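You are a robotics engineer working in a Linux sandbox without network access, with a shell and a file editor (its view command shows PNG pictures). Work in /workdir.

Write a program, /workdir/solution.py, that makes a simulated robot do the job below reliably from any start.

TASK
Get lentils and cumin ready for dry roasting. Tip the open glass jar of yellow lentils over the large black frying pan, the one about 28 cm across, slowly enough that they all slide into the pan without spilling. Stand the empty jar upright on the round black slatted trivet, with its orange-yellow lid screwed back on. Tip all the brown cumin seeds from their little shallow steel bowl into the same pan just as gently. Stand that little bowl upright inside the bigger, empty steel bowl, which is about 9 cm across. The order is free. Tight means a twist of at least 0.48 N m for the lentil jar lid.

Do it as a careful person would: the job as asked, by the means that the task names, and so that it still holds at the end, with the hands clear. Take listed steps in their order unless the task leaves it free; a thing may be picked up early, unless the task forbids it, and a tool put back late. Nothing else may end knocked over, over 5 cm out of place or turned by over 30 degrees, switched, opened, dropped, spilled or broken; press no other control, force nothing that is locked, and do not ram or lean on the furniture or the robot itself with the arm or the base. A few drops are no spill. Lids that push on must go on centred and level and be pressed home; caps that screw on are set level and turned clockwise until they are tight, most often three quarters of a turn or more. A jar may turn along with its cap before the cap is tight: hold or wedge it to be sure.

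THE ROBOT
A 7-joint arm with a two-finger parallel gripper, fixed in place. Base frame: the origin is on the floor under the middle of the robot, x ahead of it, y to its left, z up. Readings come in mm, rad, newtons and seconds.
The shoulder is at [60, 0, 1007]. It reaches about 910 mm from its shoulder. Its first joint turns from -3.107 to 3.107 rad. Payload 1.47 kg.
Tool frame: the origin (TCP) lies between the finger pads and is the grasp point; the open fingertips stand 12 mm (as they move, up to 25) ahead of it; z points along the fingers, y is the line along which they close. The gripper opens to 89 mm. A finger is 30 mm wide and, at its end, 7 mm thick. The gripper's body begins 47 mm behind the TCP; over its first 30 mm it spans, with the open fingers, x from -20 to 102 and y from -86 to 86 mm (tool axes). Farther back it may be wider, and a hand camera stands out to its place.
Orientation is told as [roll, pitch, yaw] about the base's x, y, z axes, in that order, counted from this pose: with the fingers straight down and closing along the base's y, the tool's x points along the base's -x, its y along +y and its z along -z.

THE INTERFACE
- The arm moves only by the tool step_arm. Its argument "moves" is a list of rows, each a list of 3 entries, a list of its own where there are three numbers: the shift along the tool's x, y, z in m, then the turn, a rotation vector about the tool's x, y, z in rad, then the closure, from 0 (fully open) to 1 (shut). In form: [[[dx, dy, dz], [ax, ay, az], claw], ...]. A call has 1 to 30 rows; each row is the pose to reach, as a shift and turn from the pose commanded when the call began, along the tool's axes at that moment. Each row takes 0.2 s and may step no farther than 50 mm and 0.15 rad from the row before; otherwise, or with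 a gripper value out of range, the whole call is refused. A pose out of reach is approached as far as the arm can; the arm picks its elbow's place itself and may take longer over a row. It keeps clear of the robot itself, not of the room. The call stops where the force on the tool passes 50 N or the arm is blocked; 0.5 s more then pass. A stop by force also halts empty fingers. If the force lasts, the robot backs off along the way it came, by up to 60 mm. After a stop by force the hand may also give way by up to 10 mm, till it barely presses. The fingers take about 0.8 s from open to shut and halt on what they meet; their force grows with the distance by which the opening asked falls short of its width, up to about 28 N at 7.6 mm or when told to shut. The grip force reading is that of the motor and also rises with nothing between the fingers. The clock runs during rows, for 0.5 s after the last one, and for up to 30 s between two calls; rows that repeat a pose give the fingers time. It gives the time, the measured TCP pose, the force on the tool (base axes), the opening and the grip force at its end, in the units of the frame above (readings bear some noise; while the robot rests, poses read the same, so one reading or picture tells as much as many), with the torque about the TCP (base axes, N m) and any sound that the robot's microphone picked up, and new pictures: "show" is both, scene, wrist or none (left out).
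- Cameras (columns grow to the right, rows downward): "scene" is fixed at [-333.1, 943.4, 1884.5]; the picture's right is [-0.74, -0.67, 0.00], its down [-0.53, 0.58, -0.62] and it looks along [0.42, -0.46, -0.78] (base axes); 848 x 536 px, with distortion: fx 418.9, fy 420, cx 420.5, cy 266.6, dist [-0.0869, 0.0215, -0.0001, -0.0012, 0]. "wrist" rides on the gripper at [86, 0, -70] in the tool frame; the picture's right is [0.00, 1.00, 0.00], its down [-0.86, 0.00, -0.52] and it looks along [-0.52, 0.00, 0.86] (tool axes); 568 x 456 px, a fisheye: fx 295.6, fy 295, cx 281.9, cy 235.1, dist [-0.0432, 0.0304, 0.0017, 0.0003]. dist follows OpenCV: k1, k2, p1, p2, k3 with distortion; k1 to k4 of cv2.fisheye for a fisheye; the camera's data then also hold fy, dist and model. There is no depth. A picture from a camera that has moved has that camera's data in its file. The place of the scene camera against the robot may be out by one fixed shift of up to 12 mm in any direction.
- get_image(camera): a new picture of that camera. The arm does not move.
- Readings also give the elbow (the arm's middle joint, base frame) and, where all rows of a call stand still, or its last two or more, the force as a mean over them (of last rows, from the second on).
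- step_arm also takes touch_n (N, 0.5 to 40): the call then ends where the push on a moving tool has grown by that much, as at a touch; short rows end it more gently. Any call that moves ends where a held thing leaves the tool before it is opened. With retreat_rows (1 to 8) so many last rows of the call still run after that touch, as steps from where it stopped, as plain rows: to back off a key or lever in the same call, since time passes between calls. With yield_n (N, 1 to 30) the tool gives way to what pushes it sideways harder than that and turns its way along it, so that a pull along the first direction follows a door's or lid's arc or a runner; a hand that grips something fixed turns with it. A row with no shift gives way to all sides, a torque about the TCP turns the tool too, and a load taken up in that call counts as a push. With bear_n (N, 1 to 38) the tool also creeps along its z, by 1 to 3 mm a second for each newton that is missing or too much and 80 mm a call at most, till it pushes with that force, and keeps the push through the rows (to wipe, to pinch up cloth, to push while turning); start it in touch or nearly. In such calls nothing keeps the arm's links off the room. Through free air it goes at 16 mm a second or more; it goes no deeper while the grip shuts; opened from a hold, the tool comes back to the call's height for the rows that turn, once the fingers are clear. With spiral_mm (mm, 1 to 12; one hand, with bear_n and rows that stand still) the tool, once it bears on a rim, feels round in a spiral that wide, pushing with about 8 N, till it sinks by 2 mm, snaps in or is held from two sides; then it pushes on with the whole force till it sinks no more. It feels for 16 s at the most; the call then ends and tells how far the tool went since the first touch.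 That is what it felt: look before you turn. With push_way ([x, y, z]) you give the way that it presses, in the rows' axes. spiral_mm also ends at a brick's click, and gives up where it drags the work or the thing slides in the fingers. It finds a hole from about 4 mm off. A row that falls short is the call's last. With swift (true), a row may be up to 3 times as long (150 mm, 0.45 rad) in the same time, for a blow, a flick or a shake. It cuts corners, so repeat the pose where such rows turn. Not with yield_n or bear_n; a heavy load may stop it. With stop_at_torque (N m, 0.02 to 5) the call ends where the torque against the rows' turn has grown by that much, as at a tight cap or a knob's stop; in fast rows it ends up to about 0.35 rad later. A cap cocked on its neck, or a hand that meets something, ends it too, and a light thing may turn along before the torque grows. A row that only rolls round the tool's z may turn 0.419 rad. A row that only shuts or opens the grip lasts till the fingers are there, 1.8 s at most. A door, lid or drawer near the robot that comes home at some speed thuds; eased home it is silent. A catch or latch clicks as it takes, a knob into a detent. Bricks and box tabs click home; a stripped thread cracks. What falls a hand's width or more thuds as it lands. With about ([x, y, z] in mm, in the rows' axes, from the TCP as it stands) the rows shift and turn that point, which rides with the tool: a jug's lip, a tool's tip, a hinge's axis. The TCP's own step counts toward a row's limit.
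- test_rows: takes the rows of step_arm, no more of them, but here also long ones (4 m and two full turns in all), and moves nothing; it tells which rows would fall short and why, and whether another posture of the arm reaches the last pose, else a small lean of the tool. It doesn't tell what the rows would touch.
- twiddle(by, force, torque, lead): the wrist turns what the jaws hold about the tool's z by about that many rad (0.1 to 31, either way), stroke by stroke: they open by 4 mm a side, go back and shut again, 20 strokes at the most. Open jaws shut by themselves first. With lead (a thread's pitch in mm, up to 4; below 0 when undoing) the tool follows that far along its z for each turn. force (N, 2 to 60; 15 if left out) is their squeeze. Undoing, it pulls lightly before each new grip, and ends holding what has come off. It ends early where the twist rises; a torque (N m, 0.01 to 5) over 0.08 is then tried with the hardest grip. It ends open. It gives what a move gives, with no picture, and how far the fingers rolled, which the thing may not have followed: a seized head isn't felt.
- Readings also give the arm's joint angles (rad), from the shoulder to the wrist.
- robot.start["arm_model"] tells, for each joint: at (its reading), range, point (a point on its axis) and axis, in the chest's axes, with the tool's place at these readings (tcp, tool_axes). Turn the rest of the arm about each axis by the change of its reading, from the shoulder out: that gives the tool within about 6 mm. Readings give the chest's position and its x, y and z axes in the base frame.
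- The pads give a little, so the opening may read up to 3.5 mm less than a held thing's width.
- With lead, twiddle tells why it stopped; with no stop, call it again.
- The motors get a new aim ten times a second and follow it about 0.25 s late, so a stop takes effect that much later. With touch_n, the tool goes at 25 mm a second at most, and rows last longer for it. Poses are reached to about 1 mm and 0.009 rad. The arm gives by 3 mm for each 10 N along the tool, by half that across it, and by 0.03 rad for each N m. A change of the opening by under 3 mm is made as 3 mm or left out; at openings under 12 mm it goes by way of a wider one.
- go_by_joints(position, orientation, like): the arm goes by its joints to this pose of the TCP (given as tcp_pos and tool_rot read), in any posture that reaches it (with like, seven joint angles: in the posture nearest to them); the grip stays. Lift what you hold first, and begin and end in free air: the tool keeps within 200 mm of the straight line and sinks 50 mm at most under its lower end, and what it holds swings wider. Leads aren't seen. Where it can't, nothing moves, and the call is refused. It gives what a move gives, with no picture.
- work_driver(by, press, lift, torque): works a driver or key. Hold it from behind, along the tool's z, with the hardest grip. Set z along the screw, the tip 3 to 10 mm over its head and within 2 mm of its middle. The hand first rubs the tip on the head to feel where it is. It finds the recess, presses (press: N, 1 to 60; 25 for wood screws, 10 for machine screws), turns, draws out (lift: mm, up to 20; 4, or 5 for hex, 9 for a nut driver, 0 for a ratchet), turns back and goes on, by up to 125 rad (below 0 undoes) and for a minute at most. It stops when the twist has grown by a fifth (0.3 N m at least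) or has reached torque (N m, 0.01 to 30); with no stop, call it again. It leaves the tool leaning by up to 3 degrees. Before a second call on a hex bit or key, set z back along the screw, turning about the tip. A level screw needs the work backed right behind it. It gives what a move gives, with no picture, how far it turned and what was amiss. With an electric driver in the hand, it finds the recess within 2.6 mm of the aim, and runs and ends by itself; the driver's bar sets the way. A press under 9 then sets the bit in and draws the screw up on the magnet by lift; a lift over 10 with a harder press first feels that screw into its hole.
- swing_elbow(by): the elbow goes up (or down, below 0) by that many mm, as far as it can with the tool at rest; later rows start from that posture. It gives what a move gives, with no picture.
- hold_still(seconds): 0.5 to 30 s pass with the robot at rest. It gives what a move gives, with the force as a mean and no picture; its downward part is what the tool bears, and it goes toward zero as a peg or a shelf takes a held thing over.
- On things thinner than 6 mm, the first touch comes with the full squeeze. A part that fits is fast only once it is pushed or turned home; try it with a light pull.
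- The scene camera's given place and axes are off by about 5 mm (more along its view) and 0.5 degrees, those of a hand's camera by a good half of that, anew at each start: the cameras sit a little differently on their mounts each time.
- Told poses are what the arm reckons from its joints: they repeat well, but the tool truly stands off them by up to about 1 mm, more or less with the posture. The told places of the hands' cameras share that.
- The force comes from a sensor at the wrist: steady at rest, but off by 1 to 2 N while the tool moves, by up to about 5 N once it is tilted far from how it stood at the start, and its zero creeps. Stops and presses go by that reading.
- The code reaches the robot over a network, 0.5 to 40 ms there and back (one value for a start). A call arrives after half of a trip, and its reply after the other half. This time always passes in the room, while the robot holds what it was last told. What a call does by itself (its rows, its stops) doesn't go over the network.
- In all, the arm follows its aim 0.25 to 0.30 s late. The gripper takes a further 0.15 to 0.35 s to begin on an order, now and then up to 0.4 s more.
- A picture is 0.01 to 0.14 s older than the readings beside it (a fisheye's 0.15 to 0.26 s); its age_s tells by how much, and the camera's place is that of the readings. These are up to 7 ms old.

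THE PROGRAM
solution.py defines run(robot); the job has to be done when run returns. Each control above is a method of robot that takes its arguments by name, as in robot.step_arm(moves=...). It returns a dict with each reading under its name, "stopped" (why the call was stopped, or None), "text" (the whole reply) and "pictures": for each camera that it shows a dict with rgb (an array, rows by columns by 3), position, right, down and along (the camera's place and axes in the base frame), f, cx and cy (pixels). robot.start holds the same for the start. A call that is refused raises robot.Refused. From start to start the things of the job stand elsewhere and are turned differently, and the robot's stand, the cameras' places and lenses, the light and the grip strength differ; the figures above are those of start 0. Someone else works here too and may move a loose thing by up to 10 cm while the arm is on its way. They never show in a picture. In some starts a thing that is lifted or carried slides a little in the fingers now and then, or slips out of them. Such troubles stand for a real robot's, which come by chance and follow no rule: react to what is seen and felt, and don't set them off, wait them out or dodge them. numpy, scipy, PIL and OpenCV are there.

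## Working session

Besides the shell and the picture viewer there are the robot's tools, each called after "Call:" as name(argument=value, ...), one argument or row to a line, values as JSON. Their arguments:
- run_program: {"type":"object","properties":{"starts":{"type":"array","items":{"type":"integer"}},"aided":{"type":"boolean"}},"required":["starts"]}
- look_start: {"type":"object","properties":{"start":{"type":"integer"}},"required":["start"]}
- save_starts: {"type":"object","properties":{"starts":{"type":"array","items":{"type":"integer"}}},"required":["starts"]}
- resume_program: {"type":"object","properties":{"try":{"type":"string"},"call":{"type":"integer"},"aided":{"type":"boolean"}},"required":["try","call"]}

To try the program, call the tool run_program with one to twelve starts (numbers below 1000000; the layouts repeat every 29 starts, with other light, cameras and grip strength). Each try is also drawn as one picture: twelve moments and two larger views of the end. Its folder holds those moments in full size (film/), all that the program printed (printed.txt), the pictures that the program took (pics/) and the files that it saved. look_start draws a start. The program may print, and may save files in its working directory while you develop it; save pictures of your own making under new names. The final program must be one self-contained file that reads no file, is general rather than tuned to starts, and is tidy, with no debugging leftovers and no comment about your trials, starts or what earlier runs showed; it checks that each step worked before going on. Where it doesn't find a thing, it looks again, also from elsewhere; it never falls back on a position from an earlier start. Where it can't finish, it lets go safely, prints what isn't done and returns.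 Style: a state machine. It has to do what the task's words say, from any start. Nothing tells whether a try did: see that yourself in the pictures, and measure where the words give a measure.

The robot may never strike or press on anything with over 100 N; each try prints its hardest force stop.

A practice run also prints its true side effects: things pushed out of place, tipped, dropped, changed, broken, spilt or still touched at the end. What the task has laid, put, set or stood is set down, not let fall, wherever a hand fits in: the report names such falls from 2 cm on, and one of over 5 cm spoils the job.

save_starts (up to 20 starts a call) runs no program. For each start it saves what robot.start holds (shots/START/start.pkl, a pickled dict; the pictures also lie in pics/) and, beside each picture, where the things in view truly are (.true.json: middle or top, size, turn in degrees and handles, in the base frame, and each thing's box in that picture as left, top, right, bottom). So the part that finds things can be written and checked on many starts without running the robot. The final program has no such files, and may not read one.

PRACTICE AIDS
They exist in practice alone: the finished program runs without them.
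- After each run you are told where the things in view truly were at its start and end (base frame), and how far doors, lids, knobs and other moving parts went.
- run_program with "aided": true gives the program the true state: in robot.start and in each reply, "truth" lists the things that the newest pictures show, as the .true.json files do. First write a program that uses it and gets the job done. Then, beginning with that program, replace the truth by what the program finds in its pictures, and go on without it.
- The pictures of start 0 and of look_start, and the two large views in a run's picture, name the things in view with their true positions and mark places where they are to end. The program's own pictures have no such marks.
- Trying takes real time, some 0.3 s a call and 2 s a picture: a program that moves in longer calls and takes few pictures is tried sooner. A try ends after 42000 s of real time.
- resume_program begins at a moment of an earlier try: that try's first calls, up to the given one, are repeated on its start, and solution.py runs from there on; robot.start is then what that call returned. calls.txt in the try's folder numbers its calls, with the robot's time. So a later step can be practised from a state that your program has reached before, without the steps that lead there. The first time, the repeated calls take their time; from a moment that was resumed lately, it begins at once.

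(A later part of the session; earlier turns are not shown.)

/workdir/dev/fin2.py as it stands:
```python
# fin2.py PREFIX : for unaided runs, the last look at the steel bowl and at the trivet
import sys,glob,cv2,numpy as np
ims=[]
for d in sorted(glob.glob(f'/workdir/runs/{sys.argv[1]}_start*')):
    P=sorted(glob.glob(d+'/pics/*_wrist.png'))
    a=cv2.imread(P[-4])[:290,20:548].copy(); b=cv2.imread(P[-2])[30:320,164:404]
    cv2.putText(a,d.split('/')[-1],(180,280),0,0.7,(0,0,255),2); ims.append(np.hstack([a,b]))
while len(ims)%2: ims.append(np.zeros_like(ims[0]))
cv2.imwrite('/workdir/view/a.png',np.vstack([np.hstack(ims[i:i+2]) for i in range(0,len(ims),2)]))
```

View /workdir/view/a.png

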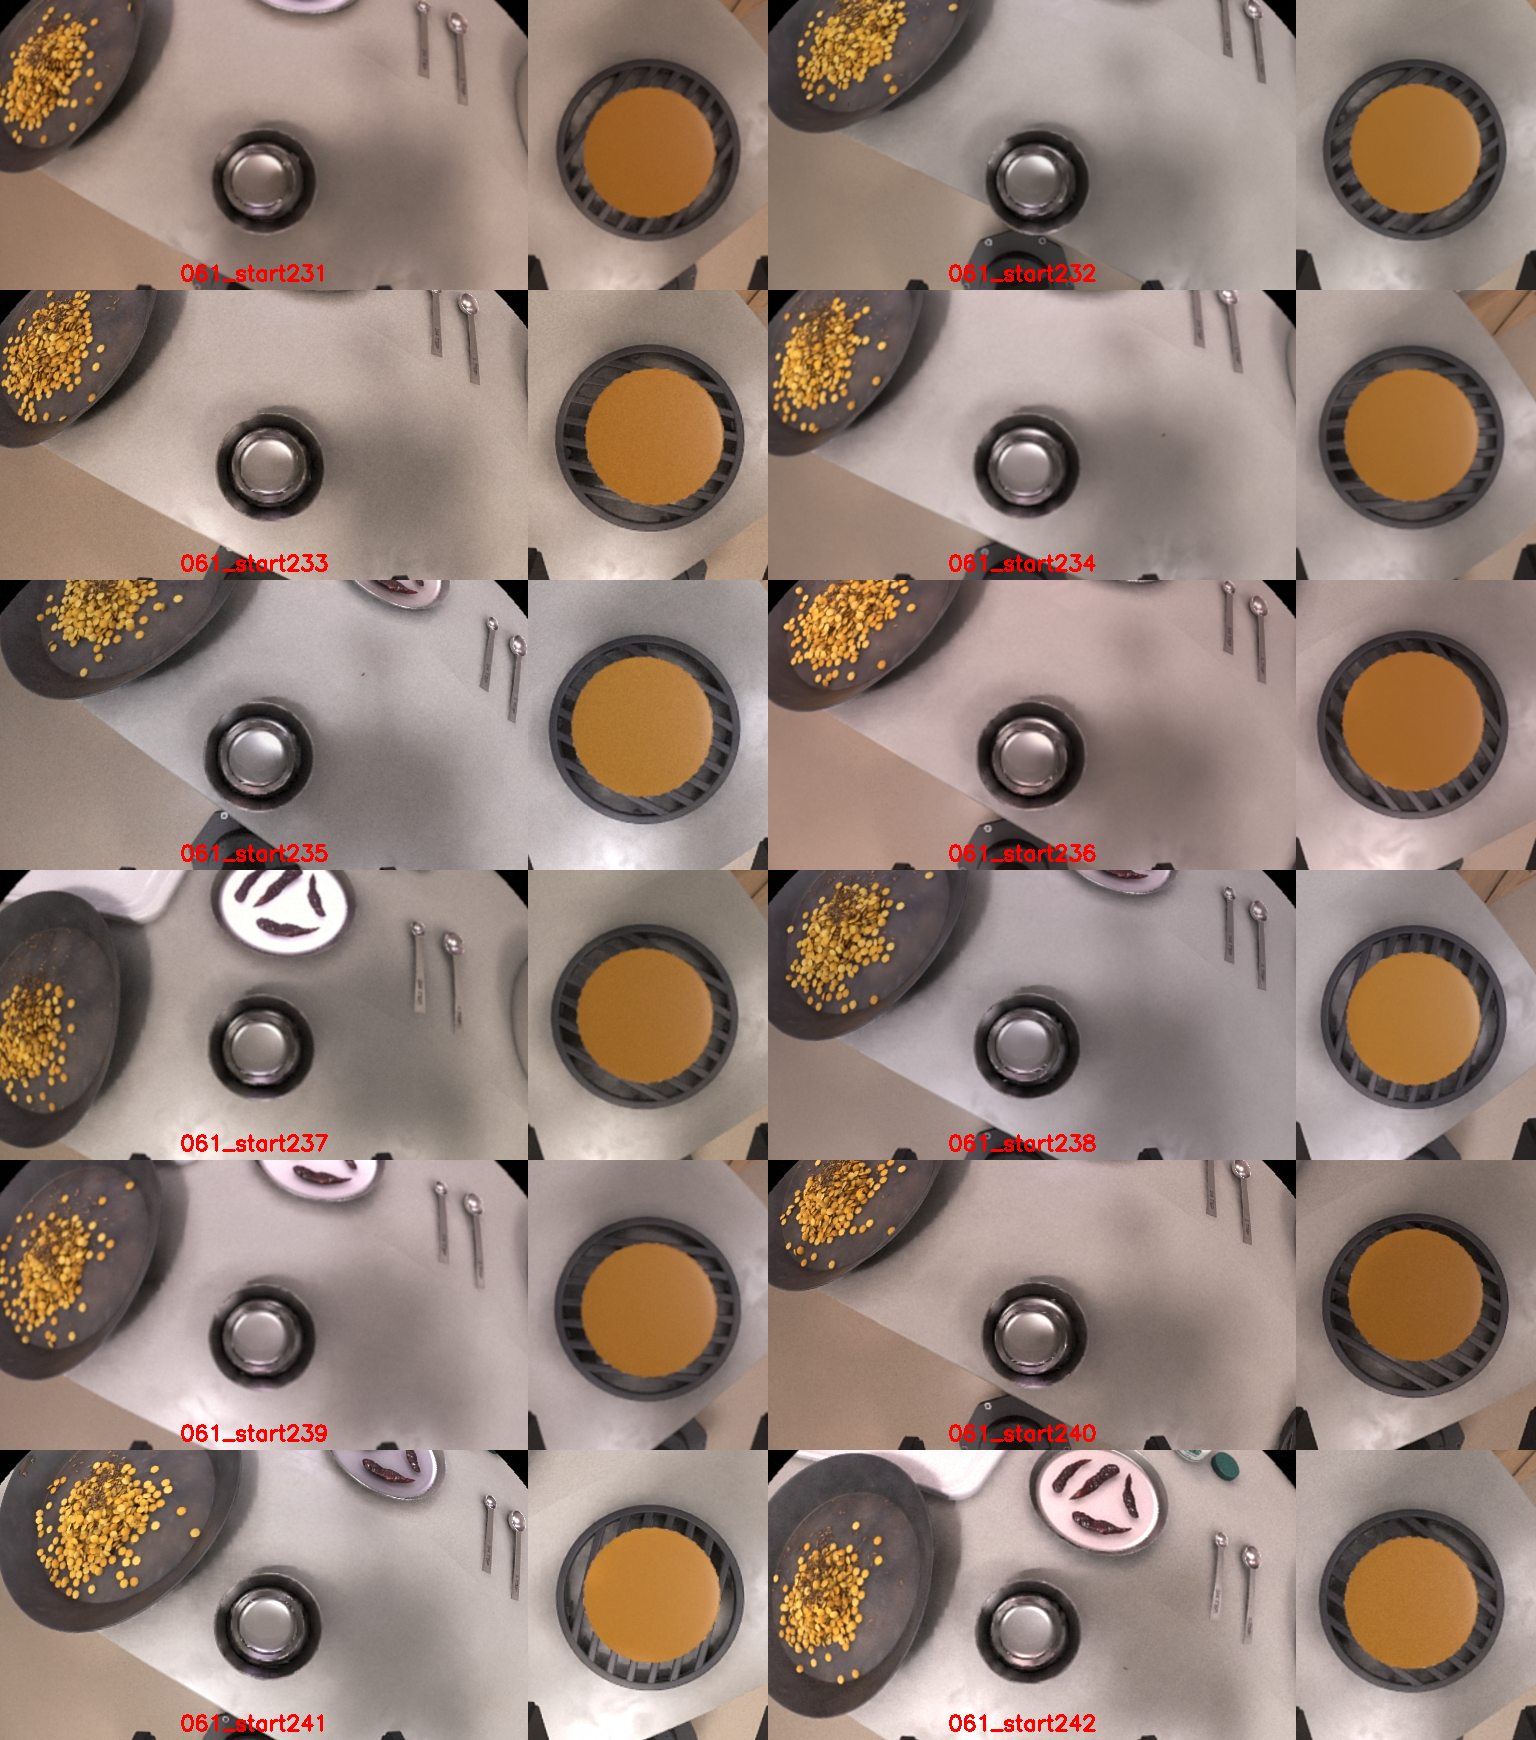

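View /workdir/runs/061_start242/film.png

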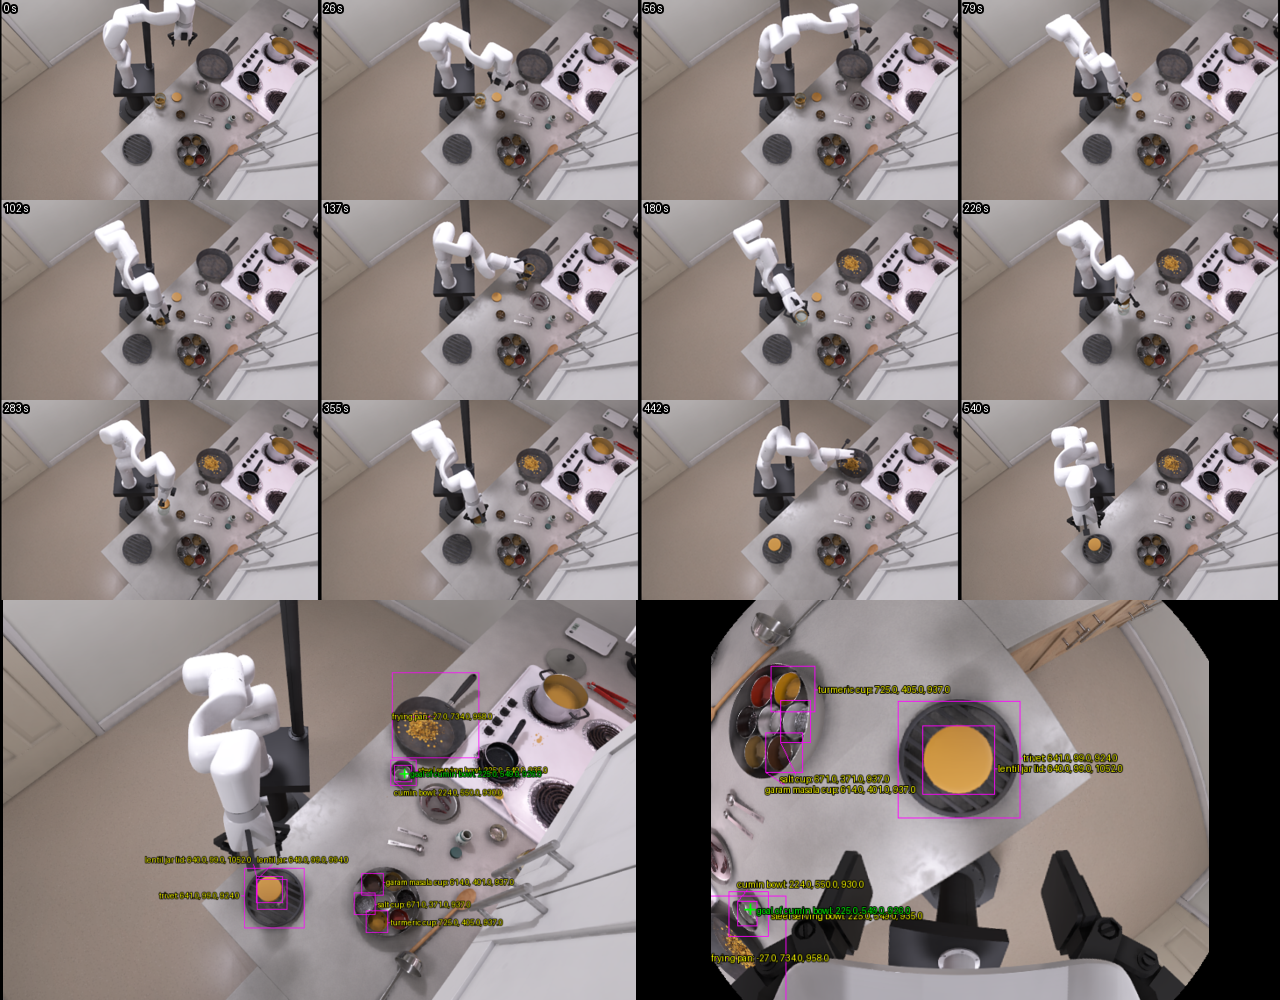

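Call:
run_program(
  starts=[243,244,245,246,247,248,249,250,251,252,253,254],
)

```text
start 243: the program ran to its end; ended at 490 s after 256 calls; force stops 0; side effects: none; picture: runs/062_start243/film.png
truly, at the start (base frame, mm): lentil jar middle [482.0, -19.0, 976.0], turned -101.0 degrees; frying pan middle [450.0, 588.0, 958.0], turned 90.0 degrees; trivet middle [483.0, -272.0, 924.0], turned 45.0 degrees; cumin bowl middle [562.0, 163.0, 926.0], turned -87.0 degrees; steel serving bowl middle [422.0, 209.0, 935.0], turned 167.0 degrees; lentil jar lid middle [420.0, 100.0, 922.0], turned -90.0 degrees; dried chilli middle [626.0, 268.0, 922.0], turned -76.0 degrees; chilli plate middle [660.0, 285.0, 923.0], turned -90.0 degrees; dried chilli middle [666.0, 322.0, 922.0], turned -10.0 degrees; dried chilli middle [678.0, 259.0, 922.0], turned 28.0 degrees; dried chilli middle [669.0, 294.0, 923.0], turned 166.0 degrees; quarter teaspoon middle [660.0, 129.0, 916.0], turned -158.0 degrees; measuring teaspoon middle [670.0, 78.0, 917.0], turned -152.0 degrees
truly, at the end (base frame, mm): lentil jar middle [483.0, -273.0, 994.0], turned 161.0 degrees; frying pan middle [450.0, 588.0, 958.0], turned 90.0 degrees; trivet middle [483.0, -272.0, 924.0], turned 45.0 degrees; cumin bowl middle [421.0, 210.0, 930.0], turned -70.0 degrees; steel serving bowl middle [423.0, 207.0, 935.0], turned 167.0 degrees; lentil jar lid middle [483.0, -273.0, 1052.0], turned 174.0 degrees; salt cup middle [686.0, -162.0, 937.0], turned -90.0 degrees; garam masala cup middle [668.0, -101.0, 937.0], turned -90.0 degrees; turmeric cup middle [749.0, -176.0, 937.0], turned -90.0 degrees; spare spice cup middle [730.0, -115.0, 937.0], turned -90.0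 degrees; round spice box middle [730.0, -115.0, 943.0], turned -90.0 degrees; ground coriander cup middle [711.0, -54.0, 937.0], turned -90.0 degrees
truly, parts that move: front right knob turns from 0 (shut) to 180 (open) degrees: 0 at the start, 0 to 0 on the way, 0 at the end; front right coil turns from 0 (shut) to 100 (open) degrees: -0 at the start, -0 to -0 on the way, -0 at the end; back right knob turns from 0 (shut) to 180 (open) degrees: 0 at the start, 0 to 0 on the way, 0 at the end; back left knob turns from 0 (shut) to 180 (open) degrees: 0 at the start, 0 to 0 on the way, 0 at the end
The lid took 0.62 N m.
The job is done.

start 244: the program ran to its end; ended at 459 s after 237 calls; force stops 0; side effects: none; picture: runs/062_start244/film.png
truly, at the start (base frame, mm): lentil jar middle [465.0, 415.0, 976.0], turned -46.0 degrees; frying pan middle [-27.0, 805.0, 958.0], turned 135.0 degrees; trivet middle [561.0, 246.0, 924.0], turned 172.0 degrees; cumin bowl middle [282.0, 552.0, 926.0], turned 139.0 degrees; steel serving bowl middle [190.0, 491.0, 935.0], turned 12.0 degrees
truly, at the end (base frame, mm): lentil jar middle [562.0, 246.0, 994.0], turned -126.0 degrees; frying pan middle [-27.0, 805.0, 958.0], turned 135.0 degrees; trivet middle [561.0, 246.0, 924.0], turned 172.0 degrees; cumin bowl middle [189.0, 491.0, 930.0], turned 151.0 degrees; steel serving bowl middle [190.0, 491.0, 935.0], turned 12.0 degrees; lentil jar lid middle [562.0, 246.0, 1052.0], turned -93.0 degrees; garam masala cup middle [614.0, 471.0, 937.0], turned -45.0 degrees; salt cup middle [671.0, 442.0, 937.0], turned -45.0 degrees; spare spice cup middle [668.0, 506.0, 937.0], turned -45.0 degrees; round spice box middle [668.0,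 506.0, 943.0], turned -45.0 degrees; ground coriander cup middle [612.0, 535.0, 937.0], turned -45.0 degrees; turmeric cup middle [725.0, 476.0, 937.0], turned -45.0 degrees
truly, parts that move: top right drawer unit pan drawer slides from 0 (shut) to 475 (open) mm: 0 at the start, 0 to 0 on the way, 0 at the end; front right knob turns from 0 (shut) to 180 (open) degrees: 0 at the start, 0 to 0 on the way, 0 at the end; front right coil turns from 0 (shut) to 100 (open) degrees: -0 at the start, -0 to -0 on the way, -0 at the end; back right knob turns from 0 (shut) to 180 (open) degrees: 0 at the start, 0 to 0 on the way, 0 at the end; back left knob turns from 0 (shut) to 180 (open) degrees: 0 at the start, 0 to 0 on the way, 0 at the end
The lid took 0.55 N m.
The job is done.

start 245: the program ran to its end; ended at 460 s after 237 calls; force stops 0; side effects: none; picture: runs/062_start245/film.png
truly, at the start (base frame, mm): lentil jar middle [448.0, 296.0, 976.0], turned -33.0 degrees; frying pan middle [-27.0, 734.0, 958.0], turned 135.0 degrees; trivet middle [566.0, 133.0, 924.0], turned 66.0 degrees; cumin bowl middle [246.0, 540.0, 926.0], turned -99.0 degrees; steel serving bowl middle [179.0, 449.0, 935.0], turned -130.0 degrees; lentil jar lid middle [297.0, 368.0, 922.0], turned -45.0 degrees; quarter teaspoon middle [446.0, 558.0, 916.0], turned -113.0 degrees
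truly, at the end (base frame, mm): lentil jar middle [568.0, 133.0, 994.0], turned -121.0 degrees; frying pan middle [-27.0, 734.0, 958.0], turned 135.0 degrees; trivet middle [566.0, 133.0, 924.0], turned 66.0 degrees; cumin bowl middle [179.0, 447.0, 930.0], turned -97.0 degrees; steel serving bowl middle [180.0, 449.0, 935.0], turned -130.0 degrees; lentil jar lid middle [568.0, 133.0, 1052.0], turned -124.0 degrees; salt cup middle [671.0, 371.0, 937.0], turned -45.0 degrees; garam masala cup middle [614.0, 401.0, 937.0], turned -45.0 degrees
truly, parts that move: top right drawer unit pan drawer slides from 0 (shut) to 475 (open) mm: 0 at the start, 0 to 0 on the way, 0 at the end; front right knob turns from 0 (shut) to 180 (open) degrees: 0 at the start, 0 to 0 on the way, 0 at the end; front right coil turns from 0 (shut) to 100 (open) degrees: -0 at the start, -0 to -0 on the way, -0 at the end; back right knob turns from 0 (shut) to 180 (open) degrees: 0 at the start, 0 to 0 on the way, 0 at the end; back left knob turns from 0 (shut) to 180 (open) degrees: 0 at the start, 0 to 0 on the way, 0 at the end
The lid took 0.62 N m.
The job is done.

start 246: the program ran to its end; ended at 466 s after 246 calls; force stops 0; side effects: none; picture: runs/062_start246/film.png
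truly, at the start (base frame, mm): lentil jar middle [555.0, 366.0, 976.0], turned -9.0 degrees; frying pan middle [44.0, 734.0, 958.0], turned 135.0 degrees; trivet middle [721.0, 36.0, 924.0], turned -111.0 degrees; cumin bowl middle [449.0, 465.0, 926.0], turned 0.0 degrees; steel serving bowl middle [239.0, 447.0, 935.0], turned -39.0 degrees; lentil jar lid middle [368.0, 368.0, 922.0], turned -45.0 degrees
truly, at the end (base frame, mm): lentil jar middle [721.0, 37.0, 994.0], turned -99.0 degrees; frying pan middle [44.0, 734.0, 958.0], turned 135.0 degrees; trivet middle [721.0, 36.0, 924.0], turned -111.0 degrees; lentil jar lid middle [721.0, 37.0, 1052.0], turned -79.0 degrees; salt cup middle [741.0, 371.0, 937.0], turned -45.0 degrees
truly, parts that move: top right drawer unit pan drawer slides from 0 (shut) to 475 (open) mm: 0 at the start, 0 to 0 on the way, 0 at the end; front right knob turns from 0 (shut) to 180 (open) degrees: 0 at the start, 0 to 0 on the way, 0 at the end; front right coil turns from 0 (shut) to 100 (open) degrees: -0 at the start, -0 to -0 on the way, -0 at the end; back right knob turns from 0 (shut) to 180 (open) degrees: 0 at the start, 0 to 0 on the way, 0 at the end; back left knob turns from 0 (shut) to 180 (open) degrees: 0 at the start, 0 to 0 on the way, 0 at the end
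The lid took 0.62 N m.
nest_bowl: the fingers missed the little bowl
The job is done.

start 247: the program ran to its end; ended at 412 s after 216 calls; force stops 0; side effects: none; picture: runs/062_start247/film.png
truly, at the start (base frame, mm): lentil jar middle [496.0, 330.0, 976.0], turned 69.0 degrees; frying pan middle [8.0, 769.0, 958.0], turned 135.0 degrees; trivet middle [629.0, 190.0, 924.0], turned -30.0 degrees; cumin bowl middle [191.0, 471.0, 926.0], turned -83.0 degrees; steel serving bowl middle [253.0, 577.0, 935.0], turned 25.0 degrees
truly, at the end (base frame, mm): lentil jar middle [628.0, 189.0, 994.0], turned -5.0 degrees; frying pan middle [8.0, 769.0, 958.0], turned 135.0 degrees; trivet middle [629.0, 190.0, 924.0], turned -30.0 degrees; cumin bowl middle [251.0, 577.0, 930.0], turned -90.0 degrees; steel serving bowl middle [253.0, 577.0, 935.0], turned 25.0 degrees; lentil jar lid middle [628.0, 189.0, 1052.0], turned -34.0 degrees; salt cup middle [706.0, 407.0, 937.0], turned -45.0 degrees; garam masala cup middle [649.0, 436.0, 937.0], turned -45.0 degrees; spare spice cup middle [703.0, 471.0, 937.0], turned -45.0 degrees; turmeric cup middle [760.0, 441.0, 937.0], turned -45.0 degrees; round spice box middle [703.0, 471.0, 943.0], turned -45.0 degrees; ground coriander cup middle [647.0, 500.0, 937.0], turned -45.0 degrees
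truly, parts that move: top right drawer unit pan drawer slides from 0 (shut) to 475 (open) mm: 0 at the start, 0 to 0 on the way, 0 at the end; front right knob turns from 0 (shut) to 180 (open) degrees: 0 at the start, 0 to 0 on the way, 0 at the end; front right coil turns from 0 (shut) to 100 (open) degrees: -0 at the start, -0 to -0 on the way, -0 at the end; back right knob turns from 0 (shut) to 180 (open) degrees: 0 at the start, 0 to 0 on the way, 0 at the end; back left knob turns from 0 (shut) to 180 (open) degrees: 0 at the start, 0 to 0 on the way, 0 at the end
The lid took 0.62 N m.
The job is done.

start 248: the program ran to its end; ended at 473 s after 252 calls; force stops 1, the hardest at 54 N; side effects: none; picture: runs/062_start248/film.png
truly, at the start (base frame, mm): lentil jar middle [444.0, 468.0, 976.0], turned -126.0 degrees; frying pan middle [44.0, 734.0, 958.0], turned 135.0 degrees; trivet middle [692.0, 68.0, 924.0], turned 159.0 degrees; cumin bowl middle [336.0, 540.0, 926.0], turned 38.0 degrees; steel serving bowl middle [265.0, 415.0, 935.0], turned -46.0 degrees
truly, at the end (base frame, mm): lentil jar middle [692.0, 68.0, 994.0], turned 139.0 degrees; frying pan middle [44.0, 734.0, 958.0], turned 135.0 degrees; trivet middle [692.0, 68.0, 924.0], turned 159.0 degrees; cumin bowl middle [266.0, 413.0, 930.0], turned 49.0 degrees; steel serving bowl middle [265.0, 415.0, 935.0], turned -46.0 degrees; lentil jar lid middle [692.0, 68.0, 1052.0], turned -160.0 degrees; salt cup middle [741.0, 371.0, 937.0], turned -45.0 degrees; garam masala cup middle [685.0, 401.0, 937.0], turned -45.0 degrees
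truly, parts that move: top right drawer unit pan drawer slides from 0 (shut) to 475 (open) mm: 0 at the start, 0 to 0 on the way, 0 at the end; front right knob turns from 0 (shut) to 180 (open) degrees: 0 at the start, 0 to 0 on the way, 0 at the end; front right coil turns from 0 (shut) to 100 (open) degrees: -0 at the start, -0 to -0 on the way, -0 at the end; back right knob turns from 0 (shut) to 180 (open) degrees: 0 at the start, 0 to 0 on the way, 0 at the end; back left knob turns from 0 (shut) to 180 (open) degrees: 0 at the start, 0 to 0 on the way, 0 at the end
The lid took 0.62 N m.
The job is done.

start 249: the program ran to its end; ended at 424 s after 222 calls; force stops 0; side effects: none; picture: runs/062_start249/film.png
truly, at the start (base frame, mm): lentil jar middle [450.0, 353.0, 976.0], turned 67.0 degrees; frying pan middle [-27.0, 734.0, 958.0], turned 135.0 degrees; trivet middle [642.0, 119.0, 924.0], turned 0.0 degrees; cumin bowl middle [306.0, 500.0, 926.0], turned 55.0 degrees; steel serving bowl middle [149.0, 459.0, 935.0], turned -22.0 degrees; lentil jar lid middle [297.0, 368.0, 922.0], turned -45.0 degrees
truly, at the end (base frame, mm): lentil jar middle [643.0, 119.0, 994.0], turned -15.0 degrees; frying pan middle [-27.0, 734.0, 958.0], turned 135.0 degrees; trivet middle [642.0, 119.0, 924.0], turned 1.0 degrees; cumin bowl middle [148.0, 459.0, 930.0], turned 67.0 degrees; steel serving bowl middle [149.0, 459.0, 935.0], turned -22.0 degrees; lentil jar lid middle [643.0, 119.0, 1052.0], turned -69.0 degrees; salt cup middle [671.0, 371.0, 937.0], turned -45.0 degrees; garam masala cup middle [614.0, 401.0, 937.0], turned -45.0 degrees; turmeric cup middle [725.0, 405.0, 937.0], turned -45.0 degrees; spare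 spice cup middle [668.0, 435.0, 937.0], turned -45.0 degrees; round spice box middle [668.0, 435.0, 943.0], turned -45.0 degrees
truly, parts that move: top right drawer unit pan drawer slides from 0 (shut) to 475 (open) mm: 0 at the start, 0 to 0 on the way, 0 at the end; front right knob turns from 0 (shut) to 180 (open) degrees: 0 at the start, 0 to 0 on the way, 0 at the end; front right coil turns from 0 (shut) to 100 (open) degrees: -0 at the start, -0 to -0 on the way, -0 at the end; back right knob turns from 0 (shut) to 180 (open) degrees: 0 at the start, 0 to 0 on the way, 0 at the end; back left knob turns from 0 (shut) to 180 (open) degrees: 0 at the start, 0 to 0 on the way, 0 at the end
The lid took 0.62 N m.
The job is done.

start 250: the program ran to its end; ended at 512 s after 289 calls; force stops 0; side effects: none; picture: runs/062_start250/film.png
truly, at the start (base frame, mm): lentil jar middle [447.0, 289.0, 976.0], turned -167.0 degrees; frying pan middle [-27.0, 663.0, 958.0], turned 135.0 degrees; trivet middle [614.0, 69.0, 924.0], turned 127.0 degrees; cumin bowl middle [292.0, 455.0, 926.0], turned -113.0 degrees; steel serving bowl middle [161.0, 366.0, 935.0], turned -170.0 degrees; lentil jar lid middle [297.0, 297.0, 922.0], turned -45.0 degrees
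truly, at the end (base frame, mm): lentil jar middle [615.0, 68.0, 994.0], turned 112.0 degrees; frying pan middle [-27.0, 663.0, 958.0], turned 135.0 degrees; trivet middle [614.0, 69.0, 924.0], turned 127.0 degrees; lentil jar lid middle [615.0, 68.0, 1052.0], turned -98.0 degrees; salt cup middle [671.0, 300.0, 937.0], turned -45.0 degrees; garam masala cup middle [614.0, 330.0, 937.0], turned -45.0 degrees; turmeric cup middle [725.0, 335.0, 937.0], turned -45.0 degrees; spare spice cup middle [668.0, 364.0, 937.0], turned -45.0 degrees; round spice box middle [668.0, 364.0, 943.0], turned -45.0 degrees; ground coriander cup middle [611.0, 394.0, 937.0], turned -45.0 degrees
truly, parts that move: top right drawer unit pan drawer slides from 0 (shut) to 475 (open) mm: 0 at the start, 0 to 0 on the way, 0 at the end; front right knob turns from 0 (shut) to 180 (open) degrees: 0 at the start, 0 to 0 on the way, 0 at the end; front right coil turns from 0 (shut) to 100 (open) degrees: -0 at the start, -0 to -0 on the way, -0 at the end; back right knob turns from 0 (shut) to 180 (open) degrees: 0 at the start, 0 to 0 on the way, 0 at the end; back left knob turns from 0 (shut) to 180 (open) degrees: 0 at the start, 0 to 0 on the way, 0 at the end
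The lid took 0.62 N m.
stand_jar: the jar slipped out of the fingers
nest_bowl: the arm did not get there: stopped in row 6: the held thing left the tool; the commanded pose is now the measured one
The job is done.

start 251: the program ran to its end; ended at 503 s after 275 calls; force stops 0; side effects: none; picture: runs/062_start251/film.png
truly, at the start (base frame, mm): lentil jar middle [398.0, -69.0, 976.0], turned -175.0 degrees; frying pan middle [450.0, 538.0, 958.0], turned 90.0 degrees; trivet middle [458.0, -403.0, 924.0], turned -103.0 degrees; cumin bowl middle [552.0, 86.0, 926.0], turned 53.0 degrees; steel serving bowl middle [432.0, 240.0, 935.0], turned 99.0 degrees; lentil jar lid middle [420.0, 50.0, 922.0], turned -90.0 degrees
truly, at the end (base frame, mm): lentil jar middle [458.0, -403.0, 994.0], turned 93.0 degrees; frying pan middle [450.0, 538.0, 958.0], turned 90.0 degrees; trivet middle [458.0, -403.0, 924.0], turned -103.0 degrees; cumin bowl middle [433.0, 240.0, 930.0], turned 77.0 degrees; steel serving bowl middle [433.0, 239.0, 935.0], turned 99.0 degrees; lentil jar lid middle [458.0, -403.0, 1052.0], turned -126.0 degrees; salt cup middle [686.0, -212.0, 937.0], turned -90.0 degrees; garam masala cup middle [668.0, -151.0, 937.0], turned -90.0 degrees
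truly, parts that move: top right drawer unit pan drawer slides from 0 (shut) to 475 (open) mm: 0 at the start, 0 to 0 on the way, 0 at the end; front right knob turns from 0 (shut) to 180 (open) degrees: 0 at the start, 0 to 0 on the way, 0 at the end; front right coil turns from 0 (shut) to 100 (open) degrees: -0 at the start, -0 to -0 on the way, -0 at the end; back right knob turns from 0 (shut) to 180 (open) degrees: 0 at the start, 0 to 0 on the way, 0 at the end; back left knob turns from 0 (shut) to 180 (open) degrees: 0 at the start, 0 to 0 on the way, 0 at the end
empty_jar: the jar slipped out of the fingers
The lid took 0.62 N m.
stand_jar: the arm did not get there: stopped in row 6: the held thing left the tool; the commanded pose is now the measured one
The job is done.

start 252: the program ran to its end; ended at 453 s after 235 calls; force stops 0; side effects: none; picture: runs/062_start252/film.png
truly, at the start (base frame, mm): lentil jar middle [479.0, 399.0, 976.0], turned -55.0 degrees; frying pan middle [8.0, 769.0, 958.0], turned 135.0 degrees; trivet middle [617.0, 162.0, 924.0], turned -100.0 degrees; cumin bowl middle [341.0, 538.0, 926.0], turned 157.0 degrees; steel serving bowl middle [213.0, 499.0, 935.0], turned -5.0 degrees
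truly, at the end (base frame, mm): lentil jar middle [618.0, 162.0, 994.0], turned -136.0 degrees; frying pan middle [8.0, 769.0, 958.0], turned 135.0 degrees; trivet middle [617.0, 162.0, 924.0], turned -100.0 degrees; cumin bowl middle [214.0, 498.0, 930.0], turned 170.0 degrees; steel serving bowl middle [216.0, 497.0, 935.0], turned -4.0 degrees; lentil jar lid middle [618.0, 162.0, 1052.0], turned -93.0 degrees; salt cup middle [706.0, 407.0, 937.0], turned -45.0 degrees; garam masala cup middle [649.0, 436.0, 937.0], turned -45.0 degrees
truly, parts that move: top right drawer unit pan drawer slides from 0 (shut) to 475 (open) mm: 0 at the start, 0 to 0 on the way, 0 at the end; front right knob turns from 0 (shut) to 180 (open) degrees: 0 at the start, 0 to 0 on the way, 0 at the end; front right coil turns from 0 (shut) to 100 (open) degrees: -0 at the start, -0 to -0 on the way, -0 at the end; back right knob turns from 0 (shut) to 180 (open) degrees: 0 at the start, 0 to 0 on the way, 0 at the end; back left knob turns from 0 (shut) to 180 (open) degrees: 0 at the start, 0 to 0 on the way, 0 at the end
The lid took 0.62 N m.
The job is done.

start 253: the program ran to its end; ended at 471 s after 251 calls; force stops 0; side effects: none; picture: runs/062_start253/film.png
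truly, at the start (base frame, mm): lentil jar middle [359.0, 440.0, 976.0], turned 143.0 degrees; frying pan middle [-62.0, 769.0, 958.0], turned 135.0 degrees; trivet middle [543.0, 215.0, 924.0], turned 50.0 degrees; cumin bowl middle [279.0, 537.0, 926.0], turned 102.0 degrees; steel serving bowl middle [148.0, 472.0, 935.0], turned 115.0 degrees; lentil jar lid middle [262.0, 403.0, 922.0], turned -45.0 degrees
truly, at the end (base frame, mm): lentil jar middle [544.0, 216.0, 994.0], turned 56.0 degrees; frying pan middle [-62.0, 769.0, 958.0], turned 135.0 degrees; trivet middle [543.0, 215.0, 924.0], turned 50.0 degrees; cumin bowl middle [147.0, 472.0, 930.0], turned 116.0 degrees; steel serving bowl middle [149.0, 471.0, 935.0], turned 115.0 degrees; lentil jar lid middle [544.0, 216.0, 1052.0], turned -156.0 degrees; salt cup middle [635.0, 406.0, 937.0], turned -45.0 degrees; garam masala cup middle [579.0, 436.0, 937.0], turned -45.0 degrees; spare spice cup middle [633.0, 470.0, 937.0], turned -45.0 degrees; round spice box middle [633.0, 470.0, 943.0], turned -45.0 degrees; turmeric cup middle [689.0, 440.0, 937.0], turned -45.0 degrees; ground coriander cup middle [576.0, 500.0, 937.0], turned -45.0 degrees
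truly, parts that move: top right drawer unit pan drawer slides from 0 (shut) to 475 (open) mm: 0 at the start, 0 to 0 on the way, 0 at the end; front right knob turns from 0 (shut) to 180 (open) degrees: 0 at the start, 0 to 0 on the way, 0 at the end; front right coil turns from 0 (shut) to 100 (open) degrees: -0 at the start, -0 to -0 on the way, -0 at the end; back right knob turns from 0 (shut) to 180 (open) degrees: 0 at the start, 0 to 0 on the way, 0 at the end; back left knob turns from 0 (shut) to 180 (open) degrees: 0 at the start, 0 to 0 on the way, 0 at the end
The lid took 0.62 N m.
The job is done.

start 254: the program ran to its end; ended at 456 s after 242 calls; force stops 0; side effects: none; picture: runs/062_start254/film.png
truly, at the start (base frame, mm): lentil jar middle [446.0, 246.0, 976.0], turned 133.0 degrees; frying pan middle [8.0, 699.0, 958.0], turned 135.0 degrees; trivet middle [722.0, 17.0, 924.0], turned 87.0 degrees; cumin bowl middle [339.0, 479.0, 926.0], turned -137.0 degrees; steel serving bowl middle [211.0, 381.0, 935.0], turned 46.0 degrees; lentil jar lid middle [332.0, 332.0, 922.0], turned -45.0 degrees
truly, at the end (base frame, mm): lentil jar middle [722.0, 17.0, 994.0], turned 45.0 degrees; frying pan middle [8.0, 699.0, 958.0], turned 135.0 degrees; trivet middle [722.0, 17.0, 924.0], turned 87.0 degrees; cumin bowl middle [213.0, 381.0, 930.0], turned -121.0 degrees; steel serving bowl middle [214.0, 380.0, 935.0], turned 47.0 degrees; lentil jar lid middle [722.0, 17.0, 1052.0], turned -107.0 degrees; salt cup middle [706.0, 336.0, 937.0], turned -45.0 degrees
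truly, parts that move: top right drawer unit pan drawer slides from 0 (shut) to 475 (open) mm: 0 at the start, 0 to 0 on the way, 0 at the end; front right knob turns from 0 (shut) to 180 (open) degrees: 0 at the start, 0 to 0 on the way, 0 at the end; front right coil turns from 0 (shut) to 100 (open) degrees: -0 at the start, -0 to -0 on the way, -0 at the end; back right knob turns from 0 (shut) to 180 (open) degrees: 0 at the start, 0 to 0 on the way, 0 at the end; back left knob turns from 0 (shut) to 180 (open) degrees: 0 at the start, 0 to 0 on the way, 0 at the end
The lid took 0.62 N m.
The job is done.
```

```bash
cd /workdir && python dev/fin2.py 062 && cmp solution.py runs/062_start254/solution.py && echo same; grep -n -i "open(\|truth\|pickle\|debug\|TODO" solution.py; grep -h "took" runs/06[12]_start*/printed.txt | sort | uniq -c
```

```text
same
      2 The lid took 0.53 N m.
      1 The lid took 0.54 N m.
      2 The lid took 0.55 N m.
      1 The lid took 0.58 N m.
      1 The lid took 0.59 N m.
     17 The lid took 0.62 N m.
```

View /workdir/view/a.png

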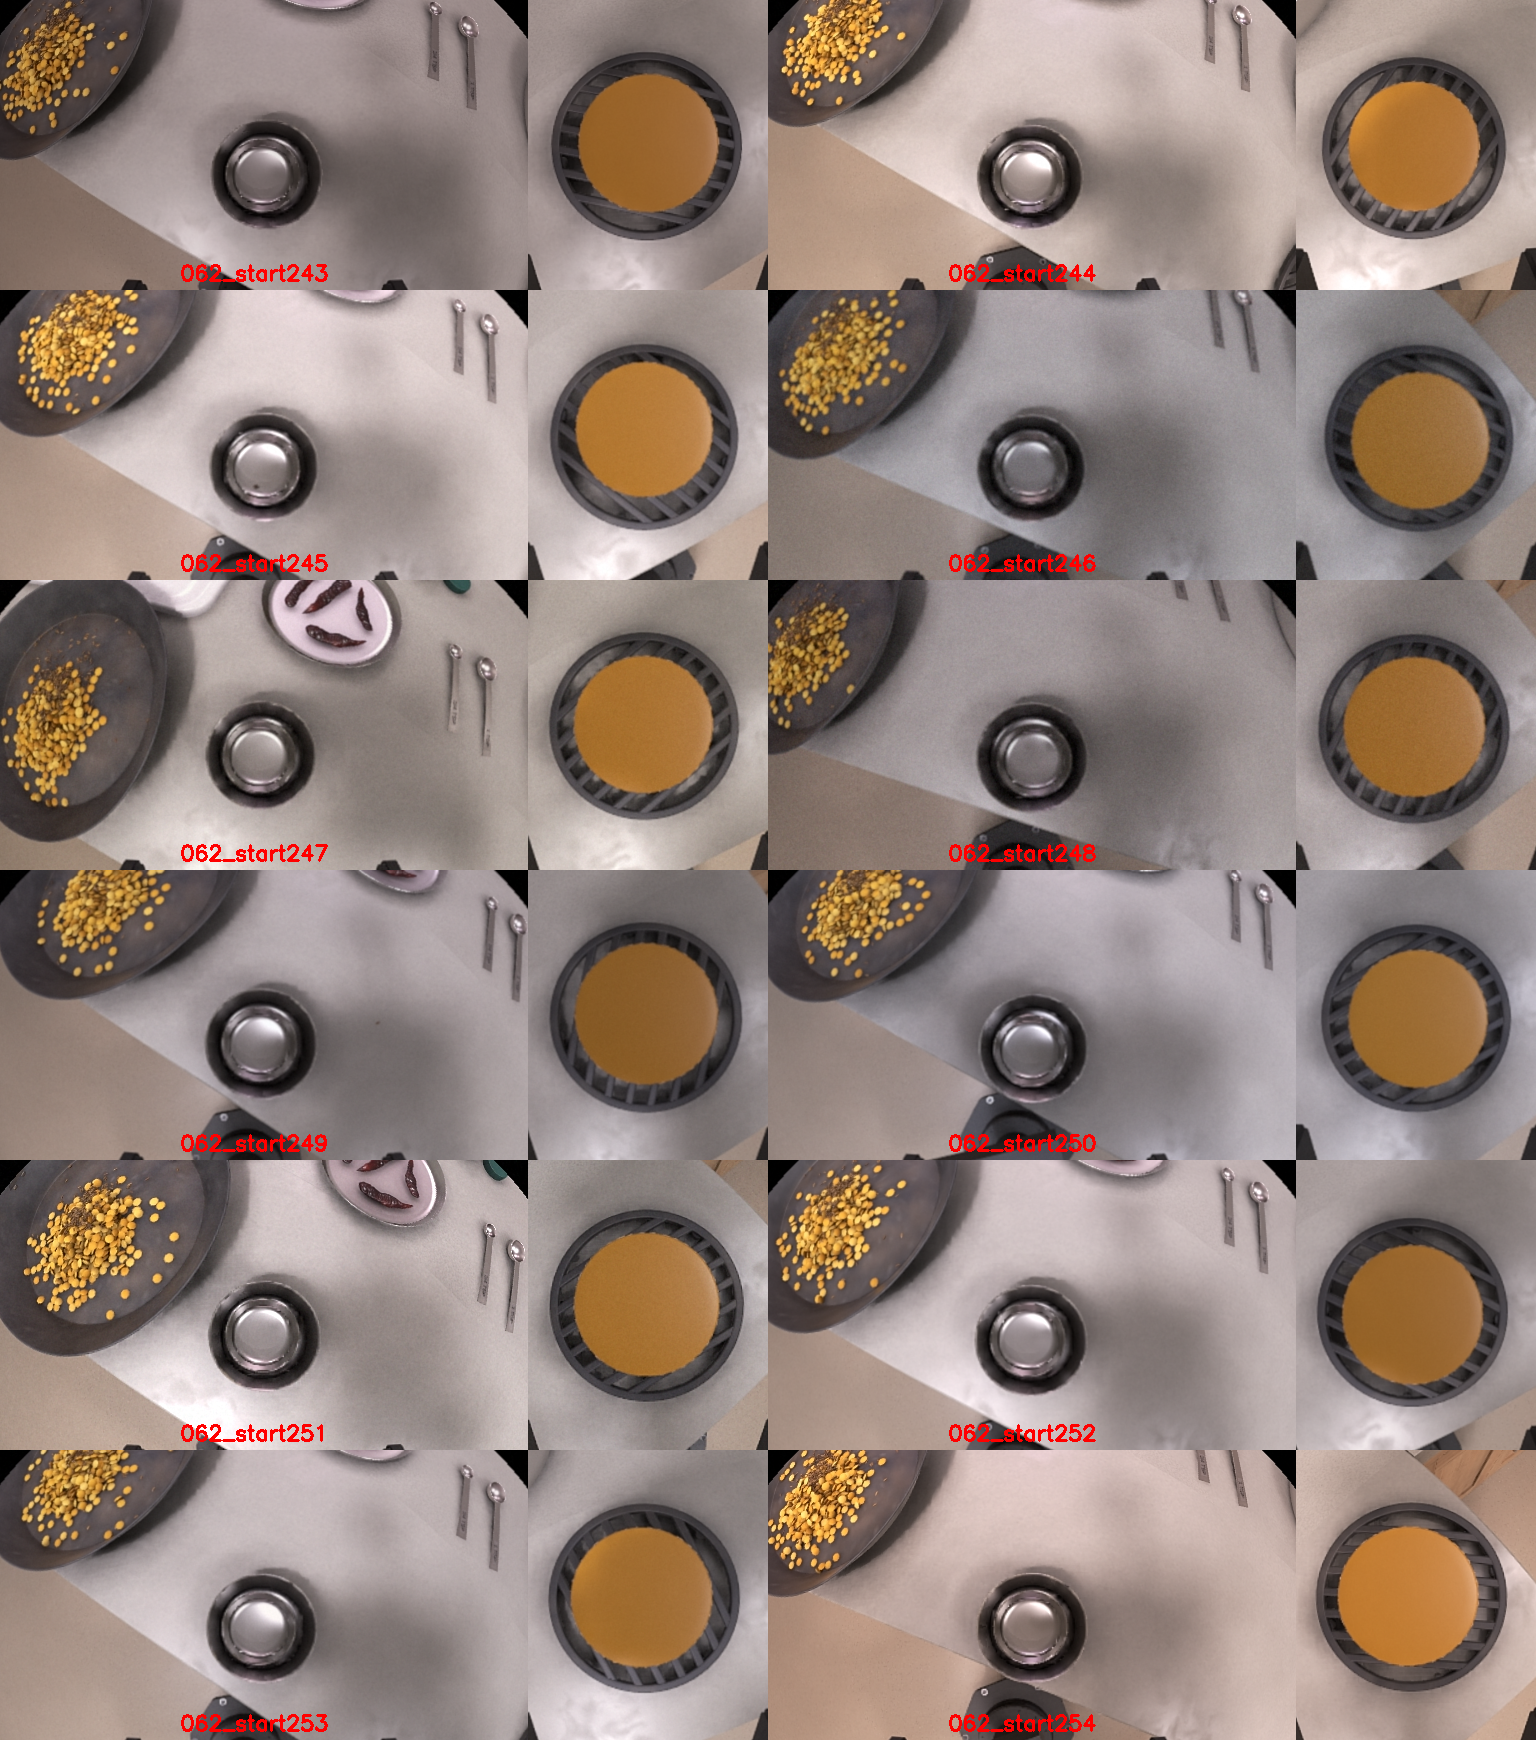

